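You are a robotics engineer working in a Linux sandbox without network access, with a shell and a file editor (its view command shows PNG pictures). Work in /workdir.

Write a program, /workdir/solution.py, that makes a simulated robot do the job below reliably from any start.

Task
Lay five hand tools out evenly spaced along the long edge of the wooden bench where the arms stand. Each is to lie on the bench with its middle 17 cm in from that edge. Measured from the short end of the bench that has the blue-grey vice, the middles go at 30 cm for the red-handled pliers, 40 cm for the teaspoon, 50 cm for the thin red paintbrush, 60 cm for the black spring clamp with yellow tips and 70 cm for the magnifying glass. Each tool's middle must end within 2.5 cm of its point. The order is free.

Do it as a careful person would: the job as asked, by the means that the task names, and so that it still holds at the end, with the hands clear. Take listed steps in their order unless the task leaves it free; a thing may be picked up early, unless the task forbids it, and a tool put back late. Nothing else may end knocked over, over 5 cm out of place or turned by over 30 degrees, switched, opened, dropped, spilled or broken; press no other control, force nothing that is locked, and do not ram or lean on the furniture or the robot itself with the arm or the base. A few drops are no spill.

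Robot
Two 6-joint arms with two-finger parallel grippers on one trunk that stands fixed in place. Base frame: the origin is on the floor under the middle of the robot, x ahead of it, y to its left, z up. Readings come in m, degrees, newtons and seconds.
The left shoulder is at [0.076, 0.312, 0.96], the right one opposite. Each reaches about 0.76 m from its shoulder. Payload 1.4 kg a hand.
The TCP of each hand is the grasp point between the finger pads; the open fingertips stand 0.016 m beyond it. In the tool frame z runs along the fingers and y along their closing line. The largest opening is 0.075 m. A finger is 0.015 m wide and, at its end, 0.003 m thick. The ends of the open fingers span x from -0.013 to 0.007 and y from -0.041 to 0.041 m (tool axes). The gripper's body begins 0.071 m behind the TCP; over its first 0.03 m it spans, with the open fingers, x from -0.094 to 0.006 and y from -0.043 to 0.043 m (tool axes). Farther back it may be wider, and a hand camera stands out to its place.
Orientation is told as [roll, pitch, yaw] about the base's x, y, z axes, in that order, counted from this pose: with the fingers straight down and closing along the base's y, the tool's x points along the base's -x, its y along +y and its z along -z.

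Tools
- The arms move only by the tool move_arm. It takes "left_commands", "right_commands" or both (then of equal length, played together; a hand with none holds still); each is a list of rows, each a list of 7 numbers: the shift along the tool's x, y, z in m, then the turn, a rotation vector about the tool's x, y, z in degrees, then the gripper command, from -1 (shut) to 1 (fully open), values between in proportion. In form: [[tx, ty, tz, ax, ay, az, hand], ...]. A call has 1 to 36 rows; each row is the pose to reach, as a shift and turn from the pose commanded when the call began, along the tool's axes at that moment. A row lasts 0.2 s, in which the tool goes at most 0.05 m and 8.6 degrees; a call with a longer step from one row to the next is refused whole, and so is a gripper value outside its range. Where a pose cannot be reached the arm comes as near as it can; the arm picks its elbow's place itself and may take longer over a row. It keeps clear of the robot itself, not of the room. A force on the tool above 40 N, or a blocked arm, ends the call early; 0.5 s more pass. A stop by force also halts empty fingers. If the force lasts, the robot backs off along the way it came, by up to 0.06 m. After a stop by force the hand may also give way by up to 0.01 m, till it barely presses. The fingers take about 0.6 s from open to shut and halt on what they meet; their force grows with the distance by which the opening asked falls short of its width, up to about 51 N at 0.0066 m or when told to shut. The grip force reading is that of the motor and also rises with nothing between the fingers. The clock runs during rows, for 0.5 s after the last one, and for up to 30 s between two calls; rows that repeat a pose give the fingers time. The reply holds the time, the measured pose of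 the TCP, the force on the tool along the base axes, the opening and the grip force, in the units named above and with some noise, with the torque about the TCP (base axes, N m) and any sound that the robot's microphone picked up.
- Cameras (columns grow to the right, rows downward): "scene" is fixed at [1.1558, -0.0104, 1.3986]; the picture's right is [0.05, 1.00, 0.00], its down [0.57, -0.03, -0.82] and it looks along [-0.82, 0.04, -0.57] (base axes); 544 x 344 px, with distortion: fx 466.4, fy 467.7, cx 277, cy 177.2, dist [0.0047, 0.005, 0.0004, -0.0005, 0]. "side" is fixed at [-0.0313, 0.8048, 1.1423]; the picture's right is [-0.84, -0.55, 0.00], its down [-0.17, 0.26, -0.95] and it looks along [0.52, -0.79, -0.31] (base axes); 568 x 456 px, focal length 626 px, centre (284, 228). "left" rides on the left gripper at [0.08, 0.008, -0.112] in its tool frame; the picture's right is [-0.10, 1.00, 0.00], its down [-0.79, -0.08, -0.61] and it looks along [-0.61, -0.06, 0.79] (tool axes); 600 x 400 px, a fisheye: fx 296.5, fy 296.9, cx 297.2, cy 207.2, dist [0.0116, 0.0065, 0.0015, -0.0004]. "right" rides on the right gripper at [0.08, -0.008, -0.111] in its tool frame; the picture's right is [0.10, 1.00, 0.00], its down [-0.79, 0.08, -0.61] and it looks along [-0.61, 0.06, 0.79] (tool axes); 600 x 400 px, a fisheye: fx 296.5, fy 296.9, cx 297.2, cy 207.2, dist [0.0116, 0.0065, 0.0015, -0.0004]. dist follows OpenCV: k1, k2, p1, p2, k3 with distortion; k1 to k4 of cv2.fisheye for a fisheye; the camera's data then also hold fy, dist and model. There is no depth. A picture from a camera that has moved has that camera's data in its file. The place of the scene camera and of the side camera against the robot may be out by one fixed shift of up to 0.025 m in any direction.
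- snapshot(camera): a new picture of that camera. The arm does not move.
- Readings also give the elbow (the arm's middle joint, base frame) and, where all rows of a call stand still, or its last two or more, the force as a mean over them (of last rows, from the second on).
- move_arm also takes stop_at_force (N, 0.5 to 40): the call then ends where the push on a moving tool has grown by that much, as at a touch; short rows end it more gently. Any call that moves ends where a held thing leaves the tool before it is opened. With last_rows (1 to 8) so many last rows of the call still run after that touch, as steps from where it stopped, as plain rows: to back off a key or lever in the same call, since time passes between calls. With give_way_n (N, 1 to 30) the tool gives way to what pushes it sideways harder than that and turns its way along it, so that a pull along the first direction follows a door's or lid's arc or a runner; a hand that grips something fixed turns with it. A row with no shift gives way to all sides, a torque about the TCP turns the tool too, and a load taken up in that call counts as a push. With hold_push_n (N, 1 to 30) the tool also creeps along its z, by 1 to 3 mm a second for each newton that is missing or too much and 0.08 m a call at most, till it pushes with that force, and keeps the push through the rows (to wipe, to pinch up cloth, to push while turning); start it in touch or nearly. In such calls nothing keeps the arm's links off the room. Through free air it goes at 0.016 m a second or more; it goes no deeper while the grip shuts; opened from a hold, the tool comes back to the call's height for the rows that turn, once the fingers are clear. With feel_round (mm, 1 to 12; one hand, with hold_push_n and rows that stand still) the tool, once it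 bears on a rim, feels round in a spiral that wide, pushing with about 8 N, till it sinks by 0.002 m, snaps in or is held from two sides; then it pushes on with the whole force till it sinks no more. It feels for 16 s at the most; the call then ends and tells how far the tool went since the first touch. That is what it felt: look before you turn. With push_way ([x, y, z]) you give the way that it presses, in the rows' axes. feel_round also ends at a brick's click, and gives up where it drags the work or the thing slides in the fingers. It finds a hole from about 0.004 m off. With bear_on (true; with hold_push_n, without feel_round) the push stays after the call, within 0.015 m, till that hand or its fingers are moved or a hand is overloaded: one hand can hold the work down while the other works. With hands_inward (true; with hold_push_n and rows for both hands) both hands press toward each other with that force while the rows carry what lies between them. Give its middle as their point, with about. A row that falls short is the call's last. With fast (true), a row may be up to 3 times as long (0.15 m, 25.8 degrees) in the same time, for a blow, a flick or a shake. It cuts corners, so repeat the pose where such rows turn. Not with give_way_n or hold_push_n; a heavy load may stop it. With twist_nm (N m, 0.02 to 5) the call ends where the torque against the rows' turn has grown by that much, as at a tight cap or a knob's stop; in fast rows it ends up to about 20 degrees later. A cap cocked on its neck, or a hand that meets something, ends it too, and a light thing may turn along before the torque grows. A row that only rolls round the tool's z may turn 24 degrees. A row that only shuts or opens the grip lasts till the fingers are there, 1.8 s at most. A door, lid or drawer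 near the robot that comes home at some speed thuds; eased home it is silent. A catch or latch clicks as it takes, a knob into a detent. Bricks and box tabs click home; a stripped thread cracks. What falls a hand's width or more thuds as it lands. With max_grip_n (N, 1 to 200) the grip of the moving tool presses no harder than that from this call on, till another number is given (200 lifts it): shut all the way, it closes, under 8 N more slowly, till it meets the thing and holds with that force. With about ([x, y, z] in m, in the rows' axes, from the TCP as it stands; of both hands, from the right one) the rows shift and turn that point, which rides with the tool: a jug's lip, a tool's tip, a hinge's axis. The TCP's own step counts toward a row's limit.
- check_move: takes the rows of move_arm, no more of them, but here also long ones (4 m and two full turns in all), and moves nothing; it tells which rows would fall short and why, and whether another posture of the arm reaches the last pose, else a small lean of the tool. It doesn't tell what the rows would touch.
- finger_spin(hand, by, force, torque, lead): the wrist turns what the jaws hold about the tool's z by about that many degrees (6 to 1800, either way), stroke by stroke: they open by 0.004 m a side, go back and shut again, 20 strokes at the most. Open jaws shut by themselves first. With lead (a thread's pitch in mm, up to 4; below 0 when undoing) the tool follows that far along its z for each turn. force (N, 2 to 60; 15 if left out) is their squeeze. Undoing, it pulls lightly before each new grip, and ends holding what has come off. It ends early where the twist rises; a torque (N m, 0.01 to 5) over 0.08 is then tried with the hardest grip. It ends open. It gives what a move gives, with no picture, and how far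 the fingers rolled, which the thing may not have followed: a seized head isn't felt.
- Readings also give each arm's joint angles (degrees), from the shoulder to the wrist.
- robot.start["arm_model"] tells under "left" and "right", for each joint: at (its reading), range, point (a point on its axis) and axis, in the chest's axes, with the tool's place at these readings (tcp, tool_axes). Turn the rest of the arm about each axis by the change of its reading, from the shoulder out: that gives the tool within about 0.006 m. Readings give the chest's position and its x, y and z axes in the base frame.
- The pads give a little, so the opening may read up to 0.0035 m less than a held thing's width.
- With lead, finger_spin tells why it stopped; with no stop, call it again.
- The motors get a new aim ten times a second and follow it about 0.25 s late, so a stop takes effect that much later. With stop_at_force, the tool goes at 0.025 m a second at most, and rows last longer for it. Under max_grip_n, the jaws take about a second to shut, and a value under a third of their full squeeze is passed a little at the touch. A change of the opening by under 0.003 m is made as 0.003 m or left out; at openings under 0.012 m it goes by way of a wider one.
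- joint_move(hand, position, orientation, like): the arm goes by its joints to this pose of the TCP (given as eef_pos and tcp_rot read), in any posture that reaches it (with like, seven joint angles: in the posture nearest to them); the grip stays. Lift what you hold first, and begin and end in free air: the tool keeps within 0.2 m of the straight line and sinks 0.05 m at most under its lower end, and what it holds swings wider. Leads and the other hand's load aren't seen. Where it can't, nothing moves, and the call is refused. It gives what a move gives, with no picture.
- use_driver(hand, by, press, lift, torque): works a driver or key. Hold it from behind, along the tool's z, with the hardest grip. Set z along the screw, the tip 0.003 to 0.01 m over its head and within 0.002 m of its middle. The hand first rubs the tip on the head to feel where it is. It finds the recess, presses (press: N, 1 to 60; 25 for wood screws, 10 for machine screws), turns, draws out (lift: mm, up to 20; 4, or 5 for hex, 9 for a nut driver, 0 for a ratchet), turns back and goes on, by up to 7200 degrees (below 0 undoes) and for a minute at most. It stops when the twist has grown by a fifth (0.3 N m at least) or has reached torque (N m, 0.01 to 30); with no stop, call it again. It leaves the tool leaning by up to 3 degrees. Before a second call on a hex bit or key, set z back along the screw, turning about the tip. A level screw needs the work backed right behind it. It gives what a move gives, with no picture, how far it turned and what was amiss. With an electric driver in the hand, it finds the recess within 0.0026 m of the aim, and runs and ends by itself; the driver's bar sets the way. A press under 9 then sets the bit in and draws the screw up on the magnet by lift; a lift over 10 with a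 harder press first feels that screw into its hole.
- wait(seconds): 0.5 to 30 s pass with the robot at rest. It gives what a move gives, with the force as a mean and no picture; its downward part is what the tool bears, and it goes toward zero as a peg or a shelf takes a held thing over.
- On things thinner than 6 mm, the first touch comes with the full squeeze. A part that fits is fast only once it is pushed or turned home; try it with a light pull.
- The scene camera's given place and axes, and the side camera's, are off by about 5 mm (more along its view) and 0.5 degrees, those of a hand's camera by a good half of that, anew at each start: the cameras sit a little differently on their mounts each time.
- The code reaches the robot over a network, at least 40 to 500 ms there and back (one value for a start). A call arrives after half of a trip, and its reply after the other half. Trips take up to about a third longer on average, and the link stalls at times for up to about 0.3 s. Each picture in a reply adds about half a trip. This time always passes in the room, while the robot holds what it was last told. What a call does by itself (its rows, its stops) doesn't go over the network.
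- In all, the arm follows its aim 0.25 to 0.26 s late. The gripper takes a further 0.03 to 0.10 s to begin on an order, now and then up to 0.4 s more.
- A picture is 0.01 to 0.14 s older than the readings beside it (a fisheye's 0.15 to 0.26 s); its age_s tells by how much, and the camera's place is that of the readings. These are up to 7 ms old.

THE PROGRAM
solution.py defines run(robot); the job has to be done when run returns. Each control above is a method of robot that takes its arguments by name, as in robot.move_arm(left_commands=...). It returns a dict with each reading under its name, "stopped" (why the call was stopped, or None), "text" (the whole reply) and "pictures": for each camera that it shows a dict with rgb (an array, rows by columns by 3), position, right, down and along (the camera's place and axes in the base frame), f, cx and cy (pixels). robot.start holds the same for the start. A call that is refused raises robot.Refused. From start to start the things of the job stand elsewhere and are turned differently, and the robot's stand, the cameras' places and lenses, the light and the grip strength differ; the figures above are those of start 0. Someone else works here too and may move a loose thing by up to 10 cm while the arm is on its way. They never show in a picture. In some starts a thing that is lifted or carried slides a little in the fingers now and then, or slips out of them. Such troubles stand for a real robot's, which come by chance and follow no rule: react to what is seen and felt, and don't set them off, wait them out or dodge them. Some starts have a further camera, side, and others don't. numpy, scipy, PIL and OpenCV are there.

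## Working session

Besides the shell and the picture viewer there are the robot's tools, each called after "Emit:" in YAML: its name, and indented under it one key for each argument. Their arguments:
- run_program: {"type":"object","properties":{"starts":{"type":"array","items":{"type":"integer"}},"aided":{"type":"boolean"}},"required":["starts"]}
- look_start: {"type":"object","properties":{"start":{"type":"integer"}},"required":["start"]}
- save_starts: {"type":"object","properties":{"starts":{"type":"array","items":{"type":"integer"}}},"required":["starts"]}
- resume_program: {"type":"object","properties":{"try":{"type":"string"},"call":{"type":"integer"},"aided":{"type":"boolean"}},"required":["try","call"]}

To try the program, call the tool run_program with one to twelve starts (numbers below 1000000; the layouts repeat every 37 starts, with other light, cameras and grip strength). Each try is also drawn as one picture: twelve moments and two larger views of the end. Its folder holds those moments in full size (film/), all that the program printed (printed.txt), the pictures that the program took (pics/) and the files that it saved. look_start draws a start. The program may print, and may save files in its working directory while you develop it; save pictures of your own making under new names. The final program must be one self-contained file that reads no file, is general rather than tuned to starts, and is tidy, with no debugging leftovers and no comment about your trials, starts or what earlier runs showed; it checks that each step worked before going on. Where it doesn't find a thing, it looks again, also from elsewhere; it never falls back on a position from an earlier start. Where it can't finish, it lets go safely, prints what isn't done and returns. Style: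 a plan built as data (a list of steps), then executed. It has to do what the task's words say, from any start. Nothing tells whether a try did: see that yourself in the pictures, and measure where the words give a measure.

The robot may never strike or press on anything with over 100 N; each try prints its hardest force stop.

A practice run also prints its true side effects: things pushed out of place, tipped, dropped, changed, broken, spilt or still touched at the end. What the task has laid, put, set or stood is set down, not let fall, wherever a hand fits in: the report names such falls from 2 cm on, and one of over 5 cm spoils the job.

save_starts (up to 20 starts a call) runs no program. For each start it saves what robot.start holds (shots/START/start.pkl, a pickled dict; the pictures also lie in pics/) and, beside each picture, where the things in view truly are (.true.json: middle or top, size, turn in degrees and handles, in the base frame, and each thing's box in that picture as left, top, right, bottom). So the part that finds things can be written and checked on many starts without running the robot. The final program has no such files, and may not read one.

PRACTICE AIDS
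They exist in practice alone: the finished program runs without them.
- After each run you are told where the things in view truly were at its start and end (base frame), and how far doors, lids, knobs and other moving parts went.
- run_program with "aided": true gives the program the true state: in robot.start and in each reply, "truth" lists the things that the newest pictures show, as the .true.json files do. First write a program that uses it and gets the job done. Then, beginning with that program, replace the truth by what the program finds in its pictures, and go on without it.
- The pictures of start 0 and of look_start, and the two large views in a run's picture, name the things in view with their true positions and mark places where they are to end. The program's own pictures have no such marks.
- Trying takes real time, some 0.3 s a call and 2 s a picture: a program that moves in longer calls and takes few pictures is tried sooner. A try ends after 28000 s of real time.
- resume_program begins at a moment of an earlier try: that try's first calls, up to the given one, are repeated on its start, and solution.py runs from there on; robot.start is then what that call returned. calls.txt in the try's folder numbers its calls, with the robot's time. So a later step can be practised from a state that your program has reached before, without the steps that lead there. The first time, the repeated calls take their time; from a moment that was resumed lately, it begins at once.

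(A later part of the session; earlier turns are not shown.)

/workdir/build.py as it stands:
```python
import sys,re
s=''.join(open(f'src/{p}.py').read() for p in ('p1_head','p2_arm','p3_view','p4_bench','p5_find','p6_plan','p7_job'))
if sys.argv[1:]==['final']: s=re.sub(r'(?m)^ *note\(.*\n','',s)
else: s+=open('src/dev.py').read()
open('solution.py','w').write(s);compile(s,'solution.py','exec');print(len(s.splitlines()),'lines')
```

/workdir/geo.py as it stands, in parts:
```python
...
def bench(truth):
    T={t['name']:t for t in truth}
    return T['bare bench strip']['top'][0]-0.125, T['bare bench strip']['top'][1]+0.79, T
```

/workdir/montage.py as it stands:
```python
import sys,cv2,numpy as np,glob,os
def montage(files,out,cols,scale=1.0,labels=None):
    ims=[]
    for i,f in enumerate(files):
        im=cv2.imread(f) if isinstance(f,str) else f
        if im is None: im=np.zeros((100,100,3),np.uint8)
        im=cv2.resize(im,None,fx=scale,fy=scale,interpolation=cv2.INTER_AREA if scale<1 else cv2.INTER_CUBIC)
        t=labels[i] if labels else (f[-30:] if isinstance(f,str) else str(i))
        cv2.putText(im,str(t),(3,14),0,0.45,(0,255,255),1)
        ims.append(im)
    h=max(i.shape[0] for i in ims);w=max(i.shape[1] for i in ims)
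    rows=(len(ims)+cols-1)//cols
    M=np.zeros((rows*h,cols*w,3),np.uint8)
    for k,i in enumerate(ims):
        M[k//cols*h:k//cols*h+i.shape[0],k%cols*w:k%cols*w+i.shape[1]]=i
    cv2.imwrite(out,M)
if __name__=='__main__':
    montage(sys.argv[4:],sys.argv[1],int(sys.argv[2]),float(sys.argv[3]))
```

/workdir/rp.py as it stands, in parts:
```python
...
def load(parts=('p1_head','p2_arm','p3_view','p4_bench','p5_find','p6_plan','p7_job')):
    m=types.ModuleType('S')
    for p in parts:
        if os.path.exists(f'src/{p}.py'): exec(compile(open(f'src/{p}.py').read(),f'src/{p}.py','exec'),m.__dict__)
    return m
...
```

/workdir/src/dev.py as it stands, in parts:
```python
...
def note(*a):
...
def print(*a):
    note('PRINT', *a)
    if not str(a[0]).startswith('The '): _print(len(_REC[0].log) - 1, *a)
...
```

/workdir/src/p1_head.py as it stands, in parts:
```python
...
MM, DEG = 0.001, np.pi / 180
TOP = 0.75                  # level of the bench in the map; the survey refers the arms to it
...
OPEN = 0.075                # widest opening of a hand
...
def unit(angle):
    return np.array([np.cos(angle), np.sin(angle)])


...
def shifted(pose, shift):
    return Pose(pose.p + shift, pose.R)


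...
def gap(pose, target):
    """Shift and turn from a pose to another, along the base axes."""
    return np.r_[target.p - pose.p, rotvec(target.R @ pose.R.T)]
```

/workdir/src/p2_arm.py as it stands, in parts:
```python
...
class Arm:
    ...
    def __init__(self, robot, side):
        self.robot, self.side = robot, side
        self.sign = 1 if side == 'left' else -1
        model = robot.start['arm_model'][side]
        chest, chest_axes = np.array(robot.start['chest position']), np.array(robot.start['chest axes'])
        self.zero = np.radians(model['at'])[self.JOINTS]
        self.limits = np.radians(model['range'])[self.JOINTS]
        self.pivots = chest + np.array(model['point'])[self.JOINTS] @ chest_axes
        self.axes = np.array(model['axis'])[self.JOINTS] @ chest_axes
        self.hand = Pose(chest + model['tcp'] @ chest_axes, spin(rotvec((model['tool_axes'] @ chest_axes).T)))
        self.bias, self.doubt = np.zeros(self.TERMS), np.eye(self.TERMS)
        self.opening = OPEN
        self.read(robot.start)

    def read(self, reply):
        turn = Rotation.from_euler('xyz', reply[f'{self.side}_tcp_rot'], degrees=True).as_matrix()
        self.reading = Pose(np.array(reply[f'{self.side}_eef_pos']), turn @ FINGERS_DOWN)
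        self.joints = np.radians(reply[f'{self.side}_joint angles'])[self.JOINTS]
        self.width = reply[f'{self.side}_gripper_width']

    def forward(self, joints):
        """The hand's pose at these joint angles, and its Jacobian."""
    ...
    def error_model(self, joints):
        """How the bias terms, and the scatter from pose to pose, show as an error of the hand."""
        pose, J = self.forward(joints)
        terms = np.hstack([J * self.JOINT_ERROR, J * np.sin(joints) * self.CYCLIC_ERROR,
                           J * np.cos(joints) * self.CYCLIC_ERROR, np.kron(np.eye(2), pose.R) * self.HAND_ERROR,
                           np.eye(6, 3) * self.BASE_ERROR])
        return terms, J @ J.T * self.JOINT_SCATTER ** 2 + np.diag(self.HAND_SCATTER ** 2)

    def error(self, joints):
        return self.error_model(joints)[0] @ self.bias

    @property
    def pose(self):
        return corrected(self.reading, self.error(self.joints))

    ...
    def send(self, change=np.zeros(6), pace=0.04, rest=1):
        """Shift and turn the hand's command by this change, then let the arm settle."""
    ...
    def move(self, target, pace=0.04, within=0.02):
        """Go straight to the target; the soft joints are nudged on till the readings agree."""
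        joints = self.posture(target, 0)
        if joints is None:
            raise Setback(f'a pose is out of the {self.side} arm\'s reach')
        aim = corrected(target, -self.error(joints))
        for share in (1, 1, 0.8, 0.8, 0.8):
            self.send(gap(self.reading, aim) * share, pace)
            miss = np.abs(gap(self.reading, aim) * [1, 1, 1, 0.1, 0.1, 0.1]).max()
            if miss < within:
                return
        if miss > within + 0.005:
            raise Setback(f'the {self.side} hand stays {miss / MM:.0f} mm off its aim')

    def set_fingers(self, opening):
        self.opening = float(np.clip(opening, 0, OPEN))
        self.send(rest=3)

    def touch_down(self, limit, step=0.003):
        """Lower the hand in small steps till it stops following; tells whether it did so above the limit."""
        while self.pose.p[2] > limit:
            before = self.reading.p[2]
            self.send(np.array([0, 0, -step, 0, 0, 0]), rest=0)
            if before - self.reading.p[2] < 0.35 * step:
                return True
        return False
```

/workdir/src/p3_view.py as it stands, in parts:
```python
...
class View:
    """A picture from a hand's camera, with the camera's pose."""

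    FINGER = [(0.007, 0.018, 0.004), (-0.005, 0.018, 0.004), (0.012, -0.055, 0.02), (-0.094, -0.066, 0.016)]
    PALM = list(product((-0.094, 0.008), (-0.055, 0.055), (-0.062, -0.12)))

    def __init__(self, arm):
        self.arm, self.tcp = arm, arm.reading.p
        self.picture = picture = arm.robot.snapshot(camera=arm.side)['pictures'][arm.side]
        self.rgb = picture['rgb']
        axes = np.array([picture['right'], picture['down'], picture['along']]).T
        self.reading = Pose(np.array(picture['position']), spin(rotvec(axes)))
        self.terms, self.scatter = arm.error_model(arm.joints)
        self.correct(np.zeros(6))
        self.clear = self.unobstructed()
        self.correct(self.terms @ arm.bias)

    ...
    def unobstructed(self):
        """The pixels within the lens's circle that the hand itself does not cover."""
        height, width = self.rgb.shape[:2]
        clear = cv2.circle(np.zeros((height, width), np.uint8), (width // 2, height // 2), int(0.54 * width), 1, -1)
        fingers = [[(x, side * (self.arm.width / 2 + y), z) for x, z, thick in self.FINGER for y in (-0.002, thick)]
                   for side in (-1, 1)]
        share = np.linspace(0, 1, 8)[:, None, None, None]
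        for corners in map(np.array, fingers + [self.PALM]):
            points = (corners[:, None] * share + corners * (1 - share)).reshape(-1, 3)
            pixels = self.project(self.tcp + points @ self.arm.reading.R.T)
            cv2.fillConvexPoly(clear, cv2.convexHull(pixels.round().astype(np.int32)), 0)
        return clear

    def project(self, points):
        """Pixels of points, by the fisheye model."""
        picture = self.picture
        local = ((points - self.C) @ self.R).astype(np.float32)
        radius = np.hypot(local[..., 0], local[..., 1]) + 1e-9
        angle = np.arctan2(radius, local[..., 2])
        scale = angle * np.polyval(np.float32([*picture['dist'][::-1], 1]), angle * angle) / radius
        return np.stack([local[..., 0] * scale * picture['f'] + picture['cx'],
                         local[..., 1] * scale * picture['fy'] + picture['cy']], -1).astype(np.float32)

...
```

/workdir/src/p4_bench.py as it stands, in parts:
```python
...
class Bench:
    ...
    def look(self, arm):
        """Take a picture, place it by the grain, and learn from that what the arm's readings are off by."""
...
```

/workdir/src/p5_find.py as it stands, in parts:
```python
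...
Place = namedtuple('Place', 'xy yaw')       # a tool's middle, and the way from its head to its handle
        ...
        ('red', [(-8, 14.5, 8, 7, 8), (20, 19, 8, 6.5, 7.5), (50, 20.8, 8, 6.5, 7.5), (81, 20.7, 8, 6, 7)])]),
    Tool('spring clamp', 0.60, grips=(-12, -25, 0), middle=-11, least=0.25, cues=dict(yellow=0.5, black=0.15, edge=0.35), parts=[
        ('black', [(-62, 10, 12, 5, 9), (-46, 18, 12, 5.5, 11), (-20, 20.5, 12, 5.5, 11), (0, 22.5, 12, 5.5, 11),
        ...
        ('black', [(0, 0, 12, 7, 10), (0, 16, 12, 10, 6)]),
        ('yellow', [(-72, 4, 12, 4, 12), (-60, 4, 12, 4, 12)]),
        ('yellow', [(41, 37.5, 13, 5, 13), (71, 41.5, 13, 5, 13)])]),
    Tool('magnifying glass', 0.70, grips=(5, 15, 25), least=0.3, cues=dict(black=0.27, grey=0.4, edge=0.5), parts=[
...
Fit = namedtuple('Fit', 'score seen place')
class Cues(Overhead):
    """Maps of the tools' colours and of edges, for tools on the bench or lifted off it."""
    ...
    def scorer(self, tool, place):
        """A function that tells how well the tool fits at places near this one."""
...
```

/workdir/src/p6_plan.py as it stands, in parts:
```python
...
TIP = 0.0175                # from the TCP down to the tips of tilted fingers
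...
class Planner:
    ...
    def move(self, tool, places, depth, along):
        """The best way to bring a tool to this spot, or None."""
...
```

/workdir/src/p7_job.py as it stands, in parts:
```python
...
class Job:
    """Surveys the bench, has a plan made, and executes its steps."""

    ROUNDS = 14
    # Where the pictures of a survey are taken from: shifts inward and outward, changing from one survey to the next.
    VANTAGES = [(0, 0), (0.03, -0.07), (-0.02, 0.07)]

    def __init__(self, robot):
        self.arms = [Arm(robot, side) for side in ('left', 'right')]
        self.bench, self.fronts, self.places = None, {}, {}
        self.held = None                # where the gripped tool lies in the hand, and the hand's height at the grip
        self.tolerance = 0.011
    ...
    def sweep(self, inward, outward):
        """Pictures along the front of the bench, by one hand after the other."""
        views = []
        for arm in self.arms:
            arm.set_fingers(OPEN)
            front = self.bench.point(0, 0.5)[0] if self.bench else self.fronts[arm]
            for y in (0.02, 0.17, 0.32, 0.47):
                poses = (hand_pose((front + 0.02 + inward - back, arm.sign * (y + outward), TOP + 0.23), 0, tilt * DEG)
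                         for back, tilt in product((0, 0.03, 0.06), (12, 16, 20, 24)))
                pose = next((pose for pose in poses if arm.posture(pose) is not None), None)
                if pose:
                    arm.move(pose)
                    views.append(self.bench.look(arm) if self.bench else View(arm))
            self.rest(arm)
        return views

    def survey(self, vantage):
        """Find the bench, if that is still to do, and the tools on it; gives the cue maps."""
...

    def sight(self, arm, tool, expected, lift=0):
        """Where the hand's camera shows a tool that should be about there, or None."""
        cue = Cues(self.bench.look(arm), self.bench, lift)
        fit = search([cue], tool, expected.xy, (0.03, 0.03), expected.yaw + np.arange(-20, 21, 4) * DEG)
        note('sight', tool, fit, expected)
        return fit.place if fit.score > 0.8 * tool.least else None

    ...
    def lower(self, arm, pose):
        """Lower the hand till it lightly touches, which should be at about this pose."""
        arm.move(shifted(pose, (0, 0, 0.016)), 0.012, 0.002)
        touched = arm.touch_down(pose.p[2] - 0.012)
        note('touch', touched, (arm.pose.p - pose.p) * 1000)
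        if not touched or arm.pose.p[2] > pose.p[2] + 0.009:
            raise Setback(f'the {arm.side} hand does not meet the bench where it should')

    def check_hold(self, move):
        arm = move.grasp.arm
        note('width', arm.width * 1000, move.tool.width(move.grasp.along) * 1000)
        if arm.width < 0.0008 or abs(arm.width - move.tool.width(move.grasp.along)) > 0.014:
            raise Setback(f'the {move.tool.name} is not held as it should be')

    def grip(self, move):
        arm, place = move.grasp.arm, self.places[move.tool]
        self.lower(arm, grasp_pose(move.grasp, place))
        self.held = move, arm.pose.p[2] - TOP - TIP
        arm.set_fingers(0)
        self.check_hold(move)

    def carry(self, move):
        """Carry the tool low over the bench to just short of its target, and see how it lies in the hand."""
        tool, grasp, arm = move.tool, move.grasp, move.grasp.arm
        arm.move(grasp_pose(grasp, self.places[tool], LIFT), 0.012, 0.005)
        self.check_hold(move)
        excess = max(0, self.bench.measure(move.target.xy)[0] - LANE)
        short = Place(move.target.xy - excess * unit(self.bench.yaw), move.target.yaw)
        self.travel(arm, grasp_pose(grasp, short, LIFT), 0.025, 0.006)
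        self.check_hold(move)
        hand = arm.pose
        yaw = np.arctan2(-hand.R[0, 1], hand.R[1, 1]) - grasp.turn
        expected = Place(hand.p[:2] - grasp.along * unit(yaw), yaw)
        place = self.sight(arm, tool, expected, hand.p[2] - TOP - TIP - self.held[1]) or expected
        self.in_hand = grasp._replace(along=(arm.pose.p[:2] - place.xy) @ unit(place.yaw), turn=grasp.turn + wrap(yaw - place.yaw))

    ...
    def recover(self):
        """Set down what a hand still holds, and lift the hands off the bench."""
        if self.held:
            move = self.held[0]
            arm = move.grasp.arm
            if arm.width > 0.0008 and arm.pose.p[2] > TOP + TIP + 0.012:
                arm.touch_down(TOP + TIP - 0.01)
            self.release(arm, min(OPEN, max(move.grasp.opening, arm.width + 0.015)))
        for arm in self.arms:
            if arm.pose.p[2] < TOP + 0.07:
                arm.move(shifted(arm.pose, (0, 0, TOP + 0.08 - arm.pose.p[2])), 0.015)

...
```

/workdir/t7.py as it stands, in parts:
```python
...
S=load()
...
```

```bash
cd /workdir && python - <<'E'
def sub(f,*pairs):
    s=open(f'src/{f}.py').read()
    for a,b in zip(pairs[::2],pairs[1::2]):
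        assert s.count(a)==1,(f,a,s.count(a));s=s.replace(a,b)
    open(f'src/{f}.py','w').write(s)
import inspect
open('ed.py','w').write('''def sub(f,*pairs):
    s=open(f'src/{f}.py').read()
    for a,b in zip(pairs[::2],pairs[1::2]):
        assert s.count(a)==1,(f,a,s.count(a));s=s.replace(a,b)
    open(f'src/{f}.py','w').write(s)
def between(f,a,b,new):
    s=open(f'src/{f}.py').read();assert s.count(a)==1,(f,a);i=s.index(a);j=s.index(b,i) if b else len(s)
    open(f'src/{f}.py','w').write(s[:i]+new+s[j:])
''')
from ed import *
sub('p5_find',"[(-72, 4, 12, 4, 12), (-60, 4, 12, 4, 12)]","[(-71, 4, 12, 5, 12), (-60, 4, 12, 5, 12)]","[(41, 37.5, 13, 5, 13), (71, 41.5, 13, 5, 13)]","[(35, 39, 12, 5.5, 10), (72, 41.5, 12, 7, 12.5)]","grips=(-12, -25, 0)","grips=(-32, -40, -25)")
between('p2_arm',"    def touch_down",None,'''    def touch_down(self, target, beyond=0.012):
        """Lower the hand onto the target in shrinking steps, till it stops following; tells whether it did."""
        stalled, allowed = 0, 0.018         # at first the joints' slack has to be taken up
        while self.pose.p[2] > target.p[2] - beyond:
            before, change = self.reading.p[2], gap(self.pose, target)
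            step = np.clip(0.5 * (-change[2] - 0.002), 0.003, 0.012)
            change *= 0.6 if change[2] < -0.004 else 0
            self.send(np.r_[change[:2], -step, change[3:]], 0.006, rest=0)
            sunk = before - self.reading.p[2]
            stalled, allowed = (stalled + step - sunk, allowed) if sunk < 0.4 * step else (0, 0.004)
            if stalled > allowed:
                return True
        return False


''')
sub('p2_arm',"""        return self.error_model(joints)[0] @ self.bias
""","""        across = self.forward(joints)[0].R[:, 1]
        return self.error_model(joints)[0] @ self.bias + np.r_[self.finger_offset * across, 0, 0, 0]
""","        self.opening = OPEN\n","        self.opening, self.finger_offset = OPEN, 0.0\n",
"""            miss = np.abs(gap(self.reading, aim) * [1, 1, 1, 0.1, 0.1, 0.1]).max()
""","""            miss = np.abs(gap(self.reading, aim) * [1, 1, min(1, within / 0.006), 0.1, 0.1, 0.1]).max()
""")
sub('p3_view',"""        self.clear = self.unobstructed()
""","""        self.clear, self.finger_edges = self.unobstructed(), self.finger_contrast()
""",'''    def project(self''','''    def finger_contrast(self):
        """How sharply the fingers' inner edges show, for each of the offsets along their closing line."""
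        light = np.log(self.rgb.mean(-1, dtype=np.float32) + 12)
        edge = np.linspace((-0.009, 0, 0.012), (-0.022, 0, 0), 12)
        contrast = 0
        for side, outward in product((-1, 1), (-1, 1)):
            across = self.OFFSETS + side * (self.arm.width / 2 + outward * 0.0012)
            pixels = self.project(self.tcp + (edge + across[:, None, None] * (0, 1, 0)) @ self.arm.reading.R.T)
            contrast -= outward * cv2.remap(light, pixels, None, cv2.INTER_LINEAR).mean(1)
        return contrast

    def project(self''',"""(-0.062, -0.12)))
""","""(-0.062, -0.12)))
    OFFSETS = np.arange(-8, 8.1, 0.5) * MM
""","for y in (-0.002, thick)]","for y in (-0.0015, thick)]","[[(x, side * (self.arm.width / 2 + y), z) for x, z, thick in self.FINGER for y in (-0.0015, thick)]\n                   for side in (-1, 1)]","[[(x, self.arm.finger_offset + side * (self.arm.width / 2 + y), z)\n                    for x, z, thick in self.FINGER for y in (-0.0015, thick)] for side in (-1, 1)]")
E
cat > t13.py <<'E'
from t7 import *
for s in (0,1,2,3,4,5,6,7,8,9,14,16):
    log,arms,V,fr=survey(S,f'runs/004_start{s}')
    print(s,[[S.View.OFFSETS[v.finger_edges.argmax()].item()*1000 for v in W] for W in (V[:4],V[4:])],np.array([v.finger_edges.max() for v in V]))
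E
python t13.py
```

```text
0 [[-5.0, -4.500000000000001, -4.500000000000001, -5.0], [-1.0, -2.0, -1.5, -2.0]] [1.9 1.9 1.3 0.8 1.0 1.4 1.1 0.7]
1 [[-1.5, -1.5, -2.0, -1.0], [0.5, 0.0, 0.0, 0.5]] [1.6 1.5 1.1 0.7 1.9 1.9 1.3 1.0]
2 [[-4.0, -4.0, -4.500000000000001, -4.0], [5.0, 1.5, 5.0, 1.5]] [2.1 2.2 1.9 1.1 0.8 1.7 0.8 0.5]
3 [[-1.5, -3.5, -3.0, -3.0], [2.0, 2.0, 2.0, 2.0]] [1.1 2.2 1.4 1.7 1.7 2.4 1.1 0.8]
4 [[3.0, 3.5, 3.0, 3.5], [0.0, 0.0, -0.5, 0.0]] [1.0 0.7 1.2 0.8 2.3 1.9 0.6 1.3]
5 [[-1.0, -1.5, 0.0, -0.5], [-1.5, -2.0, -1.5, -2.0]] [1.5 1.5 0.8 1.2 1.7 2.4 0.6 1.4]
6 [[-0.5, -1.0, -0.5, -1.0], [1.0, 0.5, 1.0, 1.0]] [1.8 2.1 1.3 1.3 1.2 0.6 1.6 1.4]
7 [[-0.5, 0.5, -0.5, -0.5], [-0.5, -1.0, -0.5, 1.0]] [1.3 1.6 1.2 0.3 1.6 1.4 0.9 0.9]
8 [[-2.0, -2.0, -1.0, -1.5], [-0.5, -0.5, -1.5, -1.0]] [1.4 1.9 0.8 1.1 2.0 1.5 0.3 1.1]
9 [[-2.5, -2.5, -2.0, -3.0], [-3.5, -3.5, -3.5, -3.5]] [1.4 1.4 0.7 0.8 1.5 1.5 1.2 0.9]
14 [[0.5, 0.5, 0.5, 0.5], [-3.0, -3.0, -3.0, -3.0]] [1.8 0.6 2.0 1.8 2.0 2.2 2.1 1.3]
16 [[4.0, -0.5, 0.0, 0.0], [1.5, 1.5, 1.0, 1.5]] [1.0 1.5 1.1 0.8 1.2 1.6 0.8 1.2]
```

```bash
cd /workdir && python - <<'E'
from ed import *
sub('p7_job',"""                    views.append(self.bench.look(arm) if self.bench else View(arm))
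""","""                    views.append(self.bench.look(arm) if self.bench else View(arm))
            arm.finger_offset = View.OFFSETS[np.argmax(sum(view.finger_edges for view in views if view.arm is arm))]
""","""        arm.move(shifted(pose, (0, 0, 0.016)), 0.012, 0.002)
        touched = arm.touch_down(pose.p[2] - 0.012)
""","""        touched = arm.touch_down(pose)
""","arm.touch_down(TOP + TIP - 0.01)","arm.touch_down(shifted(arm.pose, (0, 0, TOP + TIP - arm.pose.p[2])))",
"""        arm.set_fingers(0)
        self.check_hold(move)
""","""        arm.set_fingers(0)
        self.check_hold(move)
        self.slide(move)
""")
between('p7_job',"        hand = arm.pose\n","    def lay",'''        self.in_hand = grasp._replace(along=grasp.along - 0 * self.slide(move))

    def slide(self, move):
        """How far the held tool lies along the fingers from where it should."""
        tool, grasp, arm = move.tool, move.grasp, move.grasp.arm
        view, hand = self.bench.look(arm), arm.pose
        cue = Cues(view, self.bench, hand.p[2] - TOP - TIP - self.held[1])
        yaw = np.arctan2(-hand.R[0, 1], hand.R[1, 1]) - grasp.turn
        slides = np.arange(-30, 31) * MM
        places = [Place(hand.p[:2] + (slide - grasp.along) * unit(yaw), yaw) for slide in slides]
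        scores = list(map(cue.scorer(tool, places[len(places) // 2]), places))
        best = np.argmax(scores)
        note('sight', tool, Fit(scores[best], slides[best] * 1000, places[best]), places[30], 'HELD')
        return slides[best]

''')
sub('p7_job',"""    def sight(self, arm, tool, expected, lift=0):
        \"\"\"Where the hand's camera shows a tool that should be about there, or None.\"\"\"
        cue = Cues(self.bench.look(arm), self.bench, lift)
""","""    def sight(self, arm, tool, expected):
        \"\"\"Where the hand's camera shows a tool that should be about there, or None.\"\"\"
        cue = Cues(self.bench.look(arm), self.bench)
""","ROUNDS = 14","ROUNDS = 7")
E
python build.py
cat > ev.py <<'E'
# end state of aided runs from their logs
import sys,pickle,numpy as np,glob,re
G={'pliers':.3,'teaspoon':.4,'flux brush':.5,'spring clamp':.6,'magnifying glass':.7}
for p in sorted(glob.glob(f'runs/{sys.argv[1]}_start*'),key=lambda p:int(p.split('start')[1])):
    log=pickle.load(open(p+'/log.pkl','rb'));T={}
    for n,k,r in log:
        for t in r.get('truth') or []: T[t['name']]=t
    if not T: continue
    xe=T['bare bench strip']['top'][0]-0.125;ye=T['bare bench strip']['top'][1]+0.79
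    print(p[9:],' '.join('%s(%+.0f %+.0f %+.0f)'%(n[:4],(T[n]['centre'][0]-xe-.17)*1000,(ye-T[n]['centre'][1]-a)*1000,T[n]['yaw']%360-180) for n,a in G.items()),re.findall(r'(\d+) mm from',open(p+'/notes.txt').read()))
E
```

```text
1090 lines
```

Emit:
run_program:
  starts: [0,1,8,14]
  aided: true

```text
start 0: the program ran to its end; ended at 504 s after 350 calls; force stops 0; side effects: none; picture: runs/006_start0/film.png
truly, at the start (base frame, m): pliers middle [0.473, 0.333, 0.758], turned 160.0 degrees; bare bench strip top [0.505, -0.2, 0.75], turned 90.0 degrees; teaspoon middle [0.517, 0.098, 0.757], turned -165.0 degrees; flux brush middle [0.438, 0.013, 0.753], turned 160.0 degrees; spring clamp middle [0.555, -0.098, 0.763], turned -165.0 degrees; magnifying glass middle [0.458, -0.273, 0.759], turned -145.0 degrees; lilac case lid middle [0.722, -0.047, 0.822], turned to -0.0 degrees (shut 0.0, open 105.0); lilac case middle [0.722, -0.047, 0.784], turned 90.0 degrees; steel heat shield middle [0.739, -0.195, 0.785], turned 90.0 degrees
truly, at the end (base frame, m): pliers middle [0.541, 0.292, 0.758], turned 179.0 degrees; bare bench strip top [0.505, -0.2, 0.75], turned 90.0 degrees; teaspoon middle [0.55, 0.188, 0.757], turned 180.0 degrees; flux brush middle [0.547, 0.088, 0.753], turned 180.0 degrees; spring clamp middle [0.551, -0.021, 0.763], turned -180.0 degrees; magnifying glass middle [0.541, -0.11, 0.759], turned 180.0 degrees
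truly, parts that move: lilac case lid turns from 0 (shut) to 105 (open) degrees: -0 at the start, -0 to -0 on the way, -0 at the end; vice jaw slides from 0 (shut) to 38 (open) mm: 0 at the start, 0 to 0 on the way, 0 at the end; torch igniter button slides from 0 (shut) to 5 (open) mm: -0 at the start, -0 to -0 on the way, -0 at the end; torch gas knob turns from 0 (shut) to 120 (open) degrees: 0 at the start, 0 to 0 on the way, 0 at the end; third hand swivel turns from -80 (shut) to 80 (open) degrees: 0 at the start, 0 to 0 on the way, 0 at the end; third hand arm turns from -25 (shut) to 50 (open) degrees: 0 at the start, 0 to 0 on the way, 0 at the end; third hand jaw turns from 0 (shut) to 10 (open) degrees: -0 at the start, -0 to -0 on the way, -0 at the end; vice crank turns from 0 (shut) to 3420 (open) degrees: 0 at the start, 0 to 0 on the way, 0 at the end
43 Looking again: the left arm was stopped: stopped in row 1 (left hand): the held thing left the tool; the commanded pose is now the measured one.
83 Looking again: the left arm was stopped: stopped in row 5 (left hand): the held thing left the tool; the commanded pose is now the measured one.
127 Looking again: the left arm was stopped: stopped in row 5 (left hand): the held thing left the tool; the commanded pose is now the measured one.
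cpu 60 s

start 1: the program ran to its end; ended at 604 s after 473 calls; force stops 0; side effects: none; picture: runs/006_start1/film.png
truly, at the start (base frame, m): pliers middle [0.459, 0.266, 0.758], turned 160.0 degrees; bare bench strip top [0.505, -0.15, 0.75], turned 90.0 degrees; teaspoon middle [0.537, 0.161, 0.757], turned -165.0 degrees; flux brush middle [0.54, 0.072, 0.753], turned 160.0 degrees; spring clamp middle [0.559, -0.073, 0.763], turned -165.0 degrees; magnifying glass middle [0.534, -0.288, 0.759], turned -145.0 degrees; lilac case lid middle [0.722, 0.003, 0.822], turned to -0.0 degrees (shut 0.0, open 105.0); steel heat shield middle [0.739, -0.145, 0.785], turned 90.0 degrees; lilac case middle [0.722, 0.003, 0.784], turned 90.0 degrees
truly, at the end (base frame, m): pliers middle [0.542, 0.34, 0.758], turned 180.0 degrees; bare bench strip top [0.505, -0.15, 0.75], turned 90.0 degrees; teaspoon middle [0.55, 0.237, 0.757], turned 180.0 degrees; flux brush middle [0.538, 0.137, 0.753], turned 180.0 degrees; spring clamp middle [0.542, 0.028, 0.763], turned 179.0 degrees; magnifying glass middle [0.541, -0.062, 0.759], turned -178.0 degrees; butane can middle [0.68, 0.3, 0.833], turned 90.0 degrees
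truly, parts that move: lilac case lid turns from 0 (shut) to 105 (open) degrees: -0 at the start, -0 to -0 on the way, -0 at the end; vice jaw slides from 0 (shut) to 38 (open) mm: 0 at the start, 0 to 0 on the way, 0 at the end; torch igniter button slides from 0 (shut) to 5 (open) mm: -0 at the start, -0 to -0 on the way, -0 at the end; vice crank turns from 0 (shut) to 3420 (open) degrees: 0 at the start, 0 to 0 on the way, 0 at the end; torch gas knob turns from 0 (shut) to 120 (open) degrees: 0 at the start, 0 to 0 on the way, 0 at the end; third hand swivel turns from -80 (shut) to 80 (open) degrees: 0 at the start, 0 to 0 on the way, 0 at the end; third hand arm turns from -25 (shut) to 50 (open) degrees: 0 at the start, 0 to 0 on the way, 0 at the end; third hand jaw turns from 0 (shut) to 10 (open) degrees: -0 at the start, -0 to -0 on the way, -0 at the end
cpu 74 s

start 8: the program ran to its end; ended at 253 s after 218 calls; force stops 0; side effects: none; picture: runs/006_start8/film.png
truly, at the start (base frame, m): pliers middle [0.392, 0.099, 0.758], turned 160.0 degrees; bare bench strip top [0.455, -0.25, 0.75], turned 90.0 degrees; teaspoon middle [0.602, 0.081, 0.757], turned -165.0 degrees; flux brush middle [0.509, -0.064, 0.753], turned 160.0 degrees; spring clamp middle [0.482, -0.163, 0.763], turned -165.0 degrees; magnifying glass middle [0.494, -0.37, 0.759], turned -145.0 degrees; butane can middle [0.63, 0.2, 0.833], turned 90.0 degrees; lilac case lid middle [0.672, -0.097, 0.822], turned to -0.0 degrees (shut 0.0, open 105.0); ring cone middle [0.65, 0.3, 0.789], turned 90.0 degrees; lilac case middle [0.672, -0.097, 0.784], turned 90.0 degrees; steel heat shield middle [0.689, -0.245, 0.785], turned 90.0 degrees
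truly, at the end (base frame, m): pliers middle [0.498, 0.243, 0.758], turned -180.0 degrees; bare bench strip top [0.455, -0.25, 0.75], turned 90.0 degrees; teaspoon middle [0.5, 0.138, 0.757], turned -179.0 degrees; flux brush middle [0.495, 0.04, 0.753], turned -180.0 degrees; spring clamp middle [0.489, -0.072, 0.763], turned 179.0 degrees; magnifying glass middle [0.492, -0.161, 0.759], turned -179.0 degrees; butane can middle [0.63, 0.2, 0.833], turned 90.0 degrees; ring cone middle [0.65, 0.3, 0.789], turned 90.0 degrees
truly, parts that move: lilac case lid turns from 0 (shut) to 105 (open) degrees: -0 at the start, -0 to -0 on the way, -0 at the end; vice jaw slides from 0 (shut) to 38 (open) mm: 0 at the start, 0 to 0 on the way, 0 at the end; torch gas knob turns from 0 (shut) to 120 (open) degrees: 0 at the start, 0 to 0 on the way, 0 at the end; torch igniter button slides from 0 (shut) to 5 (open) mm: -0 at the start, -0 to -0 on the way, -0 at the end; vice crank turns from 0 (shut) to 3420 (open) degrees: 0 at the start, 0 to 0 on the way, 0 at the end; third hand swivel turns from -80 (shut) to 80 (open) degrees: 0 at the start, 0 to 0 on the way, 0 at the end; third hand arm turns from -25 (shut) to 50 (open) degrees: 0 at the start, 0 to 0 on the way, 0 at the end; third hand jaw turns from 0 (shut) to 10 (open) degrees: -0 at the start, -0 to -0 on the way, -0 at the end
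cpu 31 s

start 14: the program ran to its end; ended at 347 s after 268 calls; force stops 0; side effects: none; picture: runs/006_start14/film.png
truly, at the start (base frame, m): pliers middle [0.395, 0.209, 0.758], turned 160.0 degrees; bare bench strip top [0.455, -0.25, 0.75], turned 90.0 degrees; teaspoon middle [0.429, 0.077, 0.757], turned -165.0 degrees; flux brush middle [0.438, -0.087, 0.753], turned 161.0 degrees; spring clamp middle [0.494, -0.181, 0.763], turned -165.0 degrees; magnifying glass middle [0.497, -0.323, 0.759], turned -145.0 degrees; butane can middle [0.63, 0.2, 0.833], turned 90.0 degrees; lilac case lid middle [0.672, -0.097, 0.822], turned to -0.0 degrees (shut 0.0, open 105.0); lilac case middle [0.672, -0.097, 0.784], turned 90.0 degrees; steel heat shield middle [0.689, -0.245, 0.785], turned 90.0 degrees; ring cone middle [0.65, 0.3, 0.789], turned 90.0 degrees
truly, at the end (base frame, m): pliers middle [0.493, 0.242, 0.758], turned -180.0 degrees; bare bench strip top [0.455, -0.25, 0.75], turned 90.0 degrees; teaspoon middle [0.498, 0.141, 0.757], turned 180.0 degrees; flux brush middle [0.492, 0.041, 0.753], turned -180.0 degrees; spring clamp middle [0.501, -0.071, 0.763], turned -180.0 degrees; magnifying glass middle [0.489, -0.161, 0.759], turned -179.0 degrees; butane can middle [0.63, 0.2, 0.833], turned 90.0 degrees; ring cone middle [0.65, 0.3, 0.789], turned 90.0 degrees
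truly, parts that move: lilac case lid turns from 0 (shut) to 105 (open) degrees: -0 at the start, -0 to -0 on the way, -0 at the end; vice jaw slides from 0 (shut) to 38 (open) mm: 0 at the start, 0 to 0 on the way, 0 at the end; third hand swivel turns from -80 (shut) to 80 (open) degrees: 0 at the start, 0 to 0 on the way, 0 at the end; torch igniter button slides from 0 (shut) to 5 (open) mm: -0 at the start, -0 to -0 on the way, -0 at the end; torch gas knob turns from 0 (shut) to 120 (open) degrees: 0 at the start, 0 to 0 on the way, 0 at the end; third hand arm turns from -25 (shut) to 50 (open) degrees: 0 at the start, 0 to 0 on the way, 0 at the end; third hand jaw turns from 0 (shut) to 10 (open) degrees: -0 at the start, -0 to -0 on the way, -0 at the end; vice crank turns from 0 (shut) to 3420 (open) degrees: 0 at the start, 0 to 0 on the way, 0 at the end
cpu 40 s
```

```bash
cd /workdir && ls && wc -l src/*.py && cat src/p1_head.py src/p2_arm.py
```

```text
build.py
data.py
ed.py
ev.py
geo.py
gt.py
gt003.pkl
kin.py
lg.py
lib0.py
lib1.py
master.pkl
montage.py
o1.txt
o2.txt
pics
pm.py
rp.py
runs
shots
solution.py
src
st.py
start0
t1.py
t10.py
t11.py
t12.py
t13.py
t2.py
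t3.py
t4.py
t5.py
t6.py
t7.py
t8.py
t9.py
toolview.py
v
vis.py
   57 src/dev.py
   80 src/p1_head.py
  124 src/p2_arm.py
  169 src/p3_view.py
  122 src/p4_bench.py
  191 src/p5_find.py
  141 src/p6_plan.py
  206 src/p7_job.py
   19 src/p7_survey_only.py
 1109 total
"""Lay five hand tools out in a row along the front edge of the bench.

The hand cameras survey the bench. Its wood grain ties the pictures together, which gives the
bench's edges and what the arms' readings are off by. The tools are found by shape and colour.
From that a list of steps is built and executed. Each step checks its outcome, and a failed check
leads to a new survey and a new list. The job is done when a survey leaves no step to do.

Lengths are in metres and angles in radians, except where a table says otherwise.
"""
from collections import namedtuple
from itertools import combinations, islice, product

import cv2
import numpy as np
from scipy import fft, ndimage
from scipy.optimize import least_squares
from scipy.spatial.transform import Rotation

MM, DEG = 0.001, np.pi / 180
TOP = 0.75                  # level of the bench in the map; the survey refers the arms to it
ROW_DEPTH = 0.17            # from the front edge to the tools' middles
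OPEN = 0.075                # widest opening of a hand


class Setback(Exception):
    """A step did not turn out as planned."""


# ---------------------------------------------------------------- small helpers

Pose = namedtuple('Pose', 'p R')
FINGERS_DOWN = np.diag([-1.0, 1.0, -1.0])


def unit(angle):
    return np.array([np.cos(angle), np.sin(angle)])


def turn2(angle):
    return np.array([unit(angle), unit(angle + np.pi / 2)]).T


def wrap(angle, period=2 * np.pi):
    return (angle + period / 2) % period - period / 2


def spin(vector):
    return Rotation.from_rotvec(vector).as_matrix()


def rotvec(matrix):
    return Rotation.from_matrix(matrix).as_rotvec()


def blur(image, sigma):
    return cv2.GaussianBlur(image, (0, 0), sigma)


def ramp(values, low, high):
    return np.clip((values - low) / (high - low), 0, 1)


def hand_pose(position, yaw, tilt):
    """A hand that faces along yaw, with its fingers tilted forward from straight down."""
    return Pose(np.array(position, float), Rotation.from_euler('yz', [-tilt, yaw]).as_matrix() @ FINGERS_DOWN)


def shifted(pose, shift):
    return Pose(pose.p + shift, pose.R)


def corrected(pose, error):
    return Pose(pose.p + error[:3], spin(error[3:]) @ pose.R)


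def gap(pose, target):
    """Shift and turn from a pose to another, along the base axes."""
    return np.r_[target.p - pose.p, rotvec(target.R @ pose.R.T)]


# ---------------------------------------------------------------- arms

class Arm:
    """One arm, with a running estimate of how far its true pose lies from its readings."""

    JOINTS = [0, 1, 3, 4, 5, 6]
    JOINT_ERROR = np.array([0.35, 0.3, 0.3, 1.3, 1.2, 2.0]) * DEG
    CYCLIC_ERROR = 0.25 * DEG
    HAND_ERROR = np.r_[[2.5 * MM] * 3, [0.4 * DEG] * 3]
    BASE_ERROR = np.array([3, 3, 6]) * MM
    JOINT_SCATTER = 0.1 * DEG
    HAND_SCATTER = np.r_[[0.4 * MM] * 3, [0.1 * DEG] * 3]
    TERMS = 27

    def __init__(self, robot, side):
        self.robot, self.side = robot, side
        self.sign = 1 if side == 'left' else -1
        model = robot.start['arm_model'][side]
        chest, chest_axes = np.array(robot.start['chest position']), np.array(robot.start['chest axes'])
        self.zero = np.radians(model['at'])[self.JOINTS]
        self.limits = np.radians(model['range'])[self.JOINTS]
        self.pivots = chest + np.array(model['point'])[self.JOINTS] @ chest_axes
        self.axes = np.array(model['axis'])[self.JOINTS] @ chest_axes
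        self.hand = Pose(chest + model['tcp'] @ chest_axes, spin(rotvec((model['tool_axes'] @ chest_axes).T)))
        self.bias, self.doubt = np.zeros(self.TERMS), np.eye(self.TERMS)
        self.opening, self.finger_offset = OPEN, 0.0
        self.read(robot.start)

    def read(self, reply):
        turn = Rotation.from_euler('xyz', reply[f'{self.side}_tcp_rot'], degrees=True).as_matrix()
        self.reading = Pose(np.array(reply[f'{self.side}_eef_pos']), turn @ FINGERS_DOWN)
        self.joints = np.radians(reply[f'{self.side}_joint angles'])[self.JOINTS]
        self.width = reply[f'{self.side}_gripper_width']

    def forward(self, joints):
        """The hand's pose at these joint angles, and its Jacobian."""
        R, t, pivots, axes = np.eye(3), np.zeros(3), [], []
        for turn, pivot, axis in zip(spin(self.axes * (joints - self.zero)[:, None]), self.pivots, self.axes):
            pivots.append(R @ pivot + t)
            axes.append(R @ axis)
            t, R = t + R @ (pivot - turn @ pivot), R @ turn
        pose = Pose(R @ self.hand.p + t, R @ self.hand.R)
        return pose, np.hstack([np.cross(axes, pose.p - pivots), axes]).T

    def error_model(self, joints):
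        """How the bias terms, and the scatter from pose to pose, show as an error of the hand."""
        pose, J = self.forward(joints)
        terms = np.hstack([J * self.JOINT_ERROR, J * np.sin(joints) * self.CYCLIC_ERROR,
                           J * np.cos(joints) * self.CYCLIC_ERROR, np.kron(np.eye(2), pose.R) * self.HAND_ERROR,
                           np.eye(6, 3) * self.BASE_ERROR])
        return terms, J @ J.T * self.JOINT_SCATTER ** 2 + np.diag(self.HAND_SCATTER ** 2)

    def error(self, joints):
        across = self.forward(joints)[0].R[:, 1]
        return self.error_model(joints)[0] @ self.bias + np.r_[self.finger_offset * across, 0, 0, 0]

    @property
    def pose(self):
        return corrected(self.reading, self.error(self.joints))

    def posture(self, target, margin=3 * DEG):
        """Joint angles that put the hand at the target, or None if it is out of reach."""
        joints, aim = self.zero, target
        for _ in range(25):
            pose, J = self.forward(joints)
            miss = gap(pose, aim)
            if np.abs(miss).max() < 0.5 * MM:
                if aim is not target:
                    return joints
                aim = corrected(target, -self.error(joints))
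                miss = gap(pose, aim)
            step = np.linalg.solve(J.T @ J + 1e-5 * np.eye(6), J.T @ miss)
            step /= max(1, np.abs(step).max() / 0.6)
            joints = np.clip(joints + step, self.limits[:, 0] + margin, self.limits[:, 1] - margin)
        return None

    def send(self, change=np.zeros(6), pace=0.04, rest=1):
        """Shift and turn the hand's command by this change, then let the arm settle."""
        shift, turn = change.reshape(2, 3) @ self.reading.R
        turn = np.degrees(turn)
        count = int(np.ceil(max(np.linalg.norm(shift) / pace, np.linalg.norm(turn) / (200 * pace), 1)))
        if count + rest > 36:
            self.send(change / 2, pace, 0)
            return self.send(change / 2, pace, rest)
        rows = [[*map(float, np.r_[shift, turn] * min(1, row / count)), 2 * self.opening / OPEN - 1]
                for row in range(1, count + rest + 1)]
        reply = self.robot.move_arm(**{f'{self.side}_commands': rows})
        self.read(reply)
        if reply['stopped']:
            raise Setback(f'the {self.side} arm was stopped: {reply["stopped"]}')

    def move(self, target, pace=0.04, within=0.02):
        """Go straight to the target; the soft joints are nudged on till the readings agree."""
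        joints = self.posture(target, 0)
        if joints is None:
            raise Setback(f'a pose is out of the {self.side} arm\'s reach')
        aim = corrected(target, -self.error(joints))
        for share in (1, 1, 0.8, 0.8, 0.8):
            self.send(gap(self.reading, aim) * share, pace)
            miss = np.abs(gap(self.reading, aim) * [1, 1, min(1, within / 0.006), 0.1, 0.1, 0.1]).max()
            if miss < within:
                return
        if miss > within + 0.005:
            raise Setback(f'the {self.side} hand stays {miss / MM:.0f} mm off its aim')

    def set_fingers(self, opening):
        self.opening = float(np.clip(opening, 0, OPEN))
        self.send(rest=3)

    def touch_down(self, target, beyond=0.012):
        """Lower the hand onto the target in shrinking steps, till it stops following; tells whether it did."""
        stalled, allowed = 0, 0.018         # at first the joints' slack has to be taken up
        while self.pose.p[2] > target.p[2] - beyond:
            before, change = self.reading.p[2], gap(self.pose, target)
            step = np.clip(0.5 * (-change[2] - 0.002), 0.003, 0.012)
            change *= 0.6 if change[2] < -0.004 else 0
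            self.send(np.r_[change[:2], -step, change[3:]], 0.006, rest=0)
            sunk = before - self.reading.p[2]
            stalled, allowed = (stalled + step - sunk, allowed) if sunk < 0.4 * step else (0, 0.004)
            if stalled > allowed:
                return True
        return False
```

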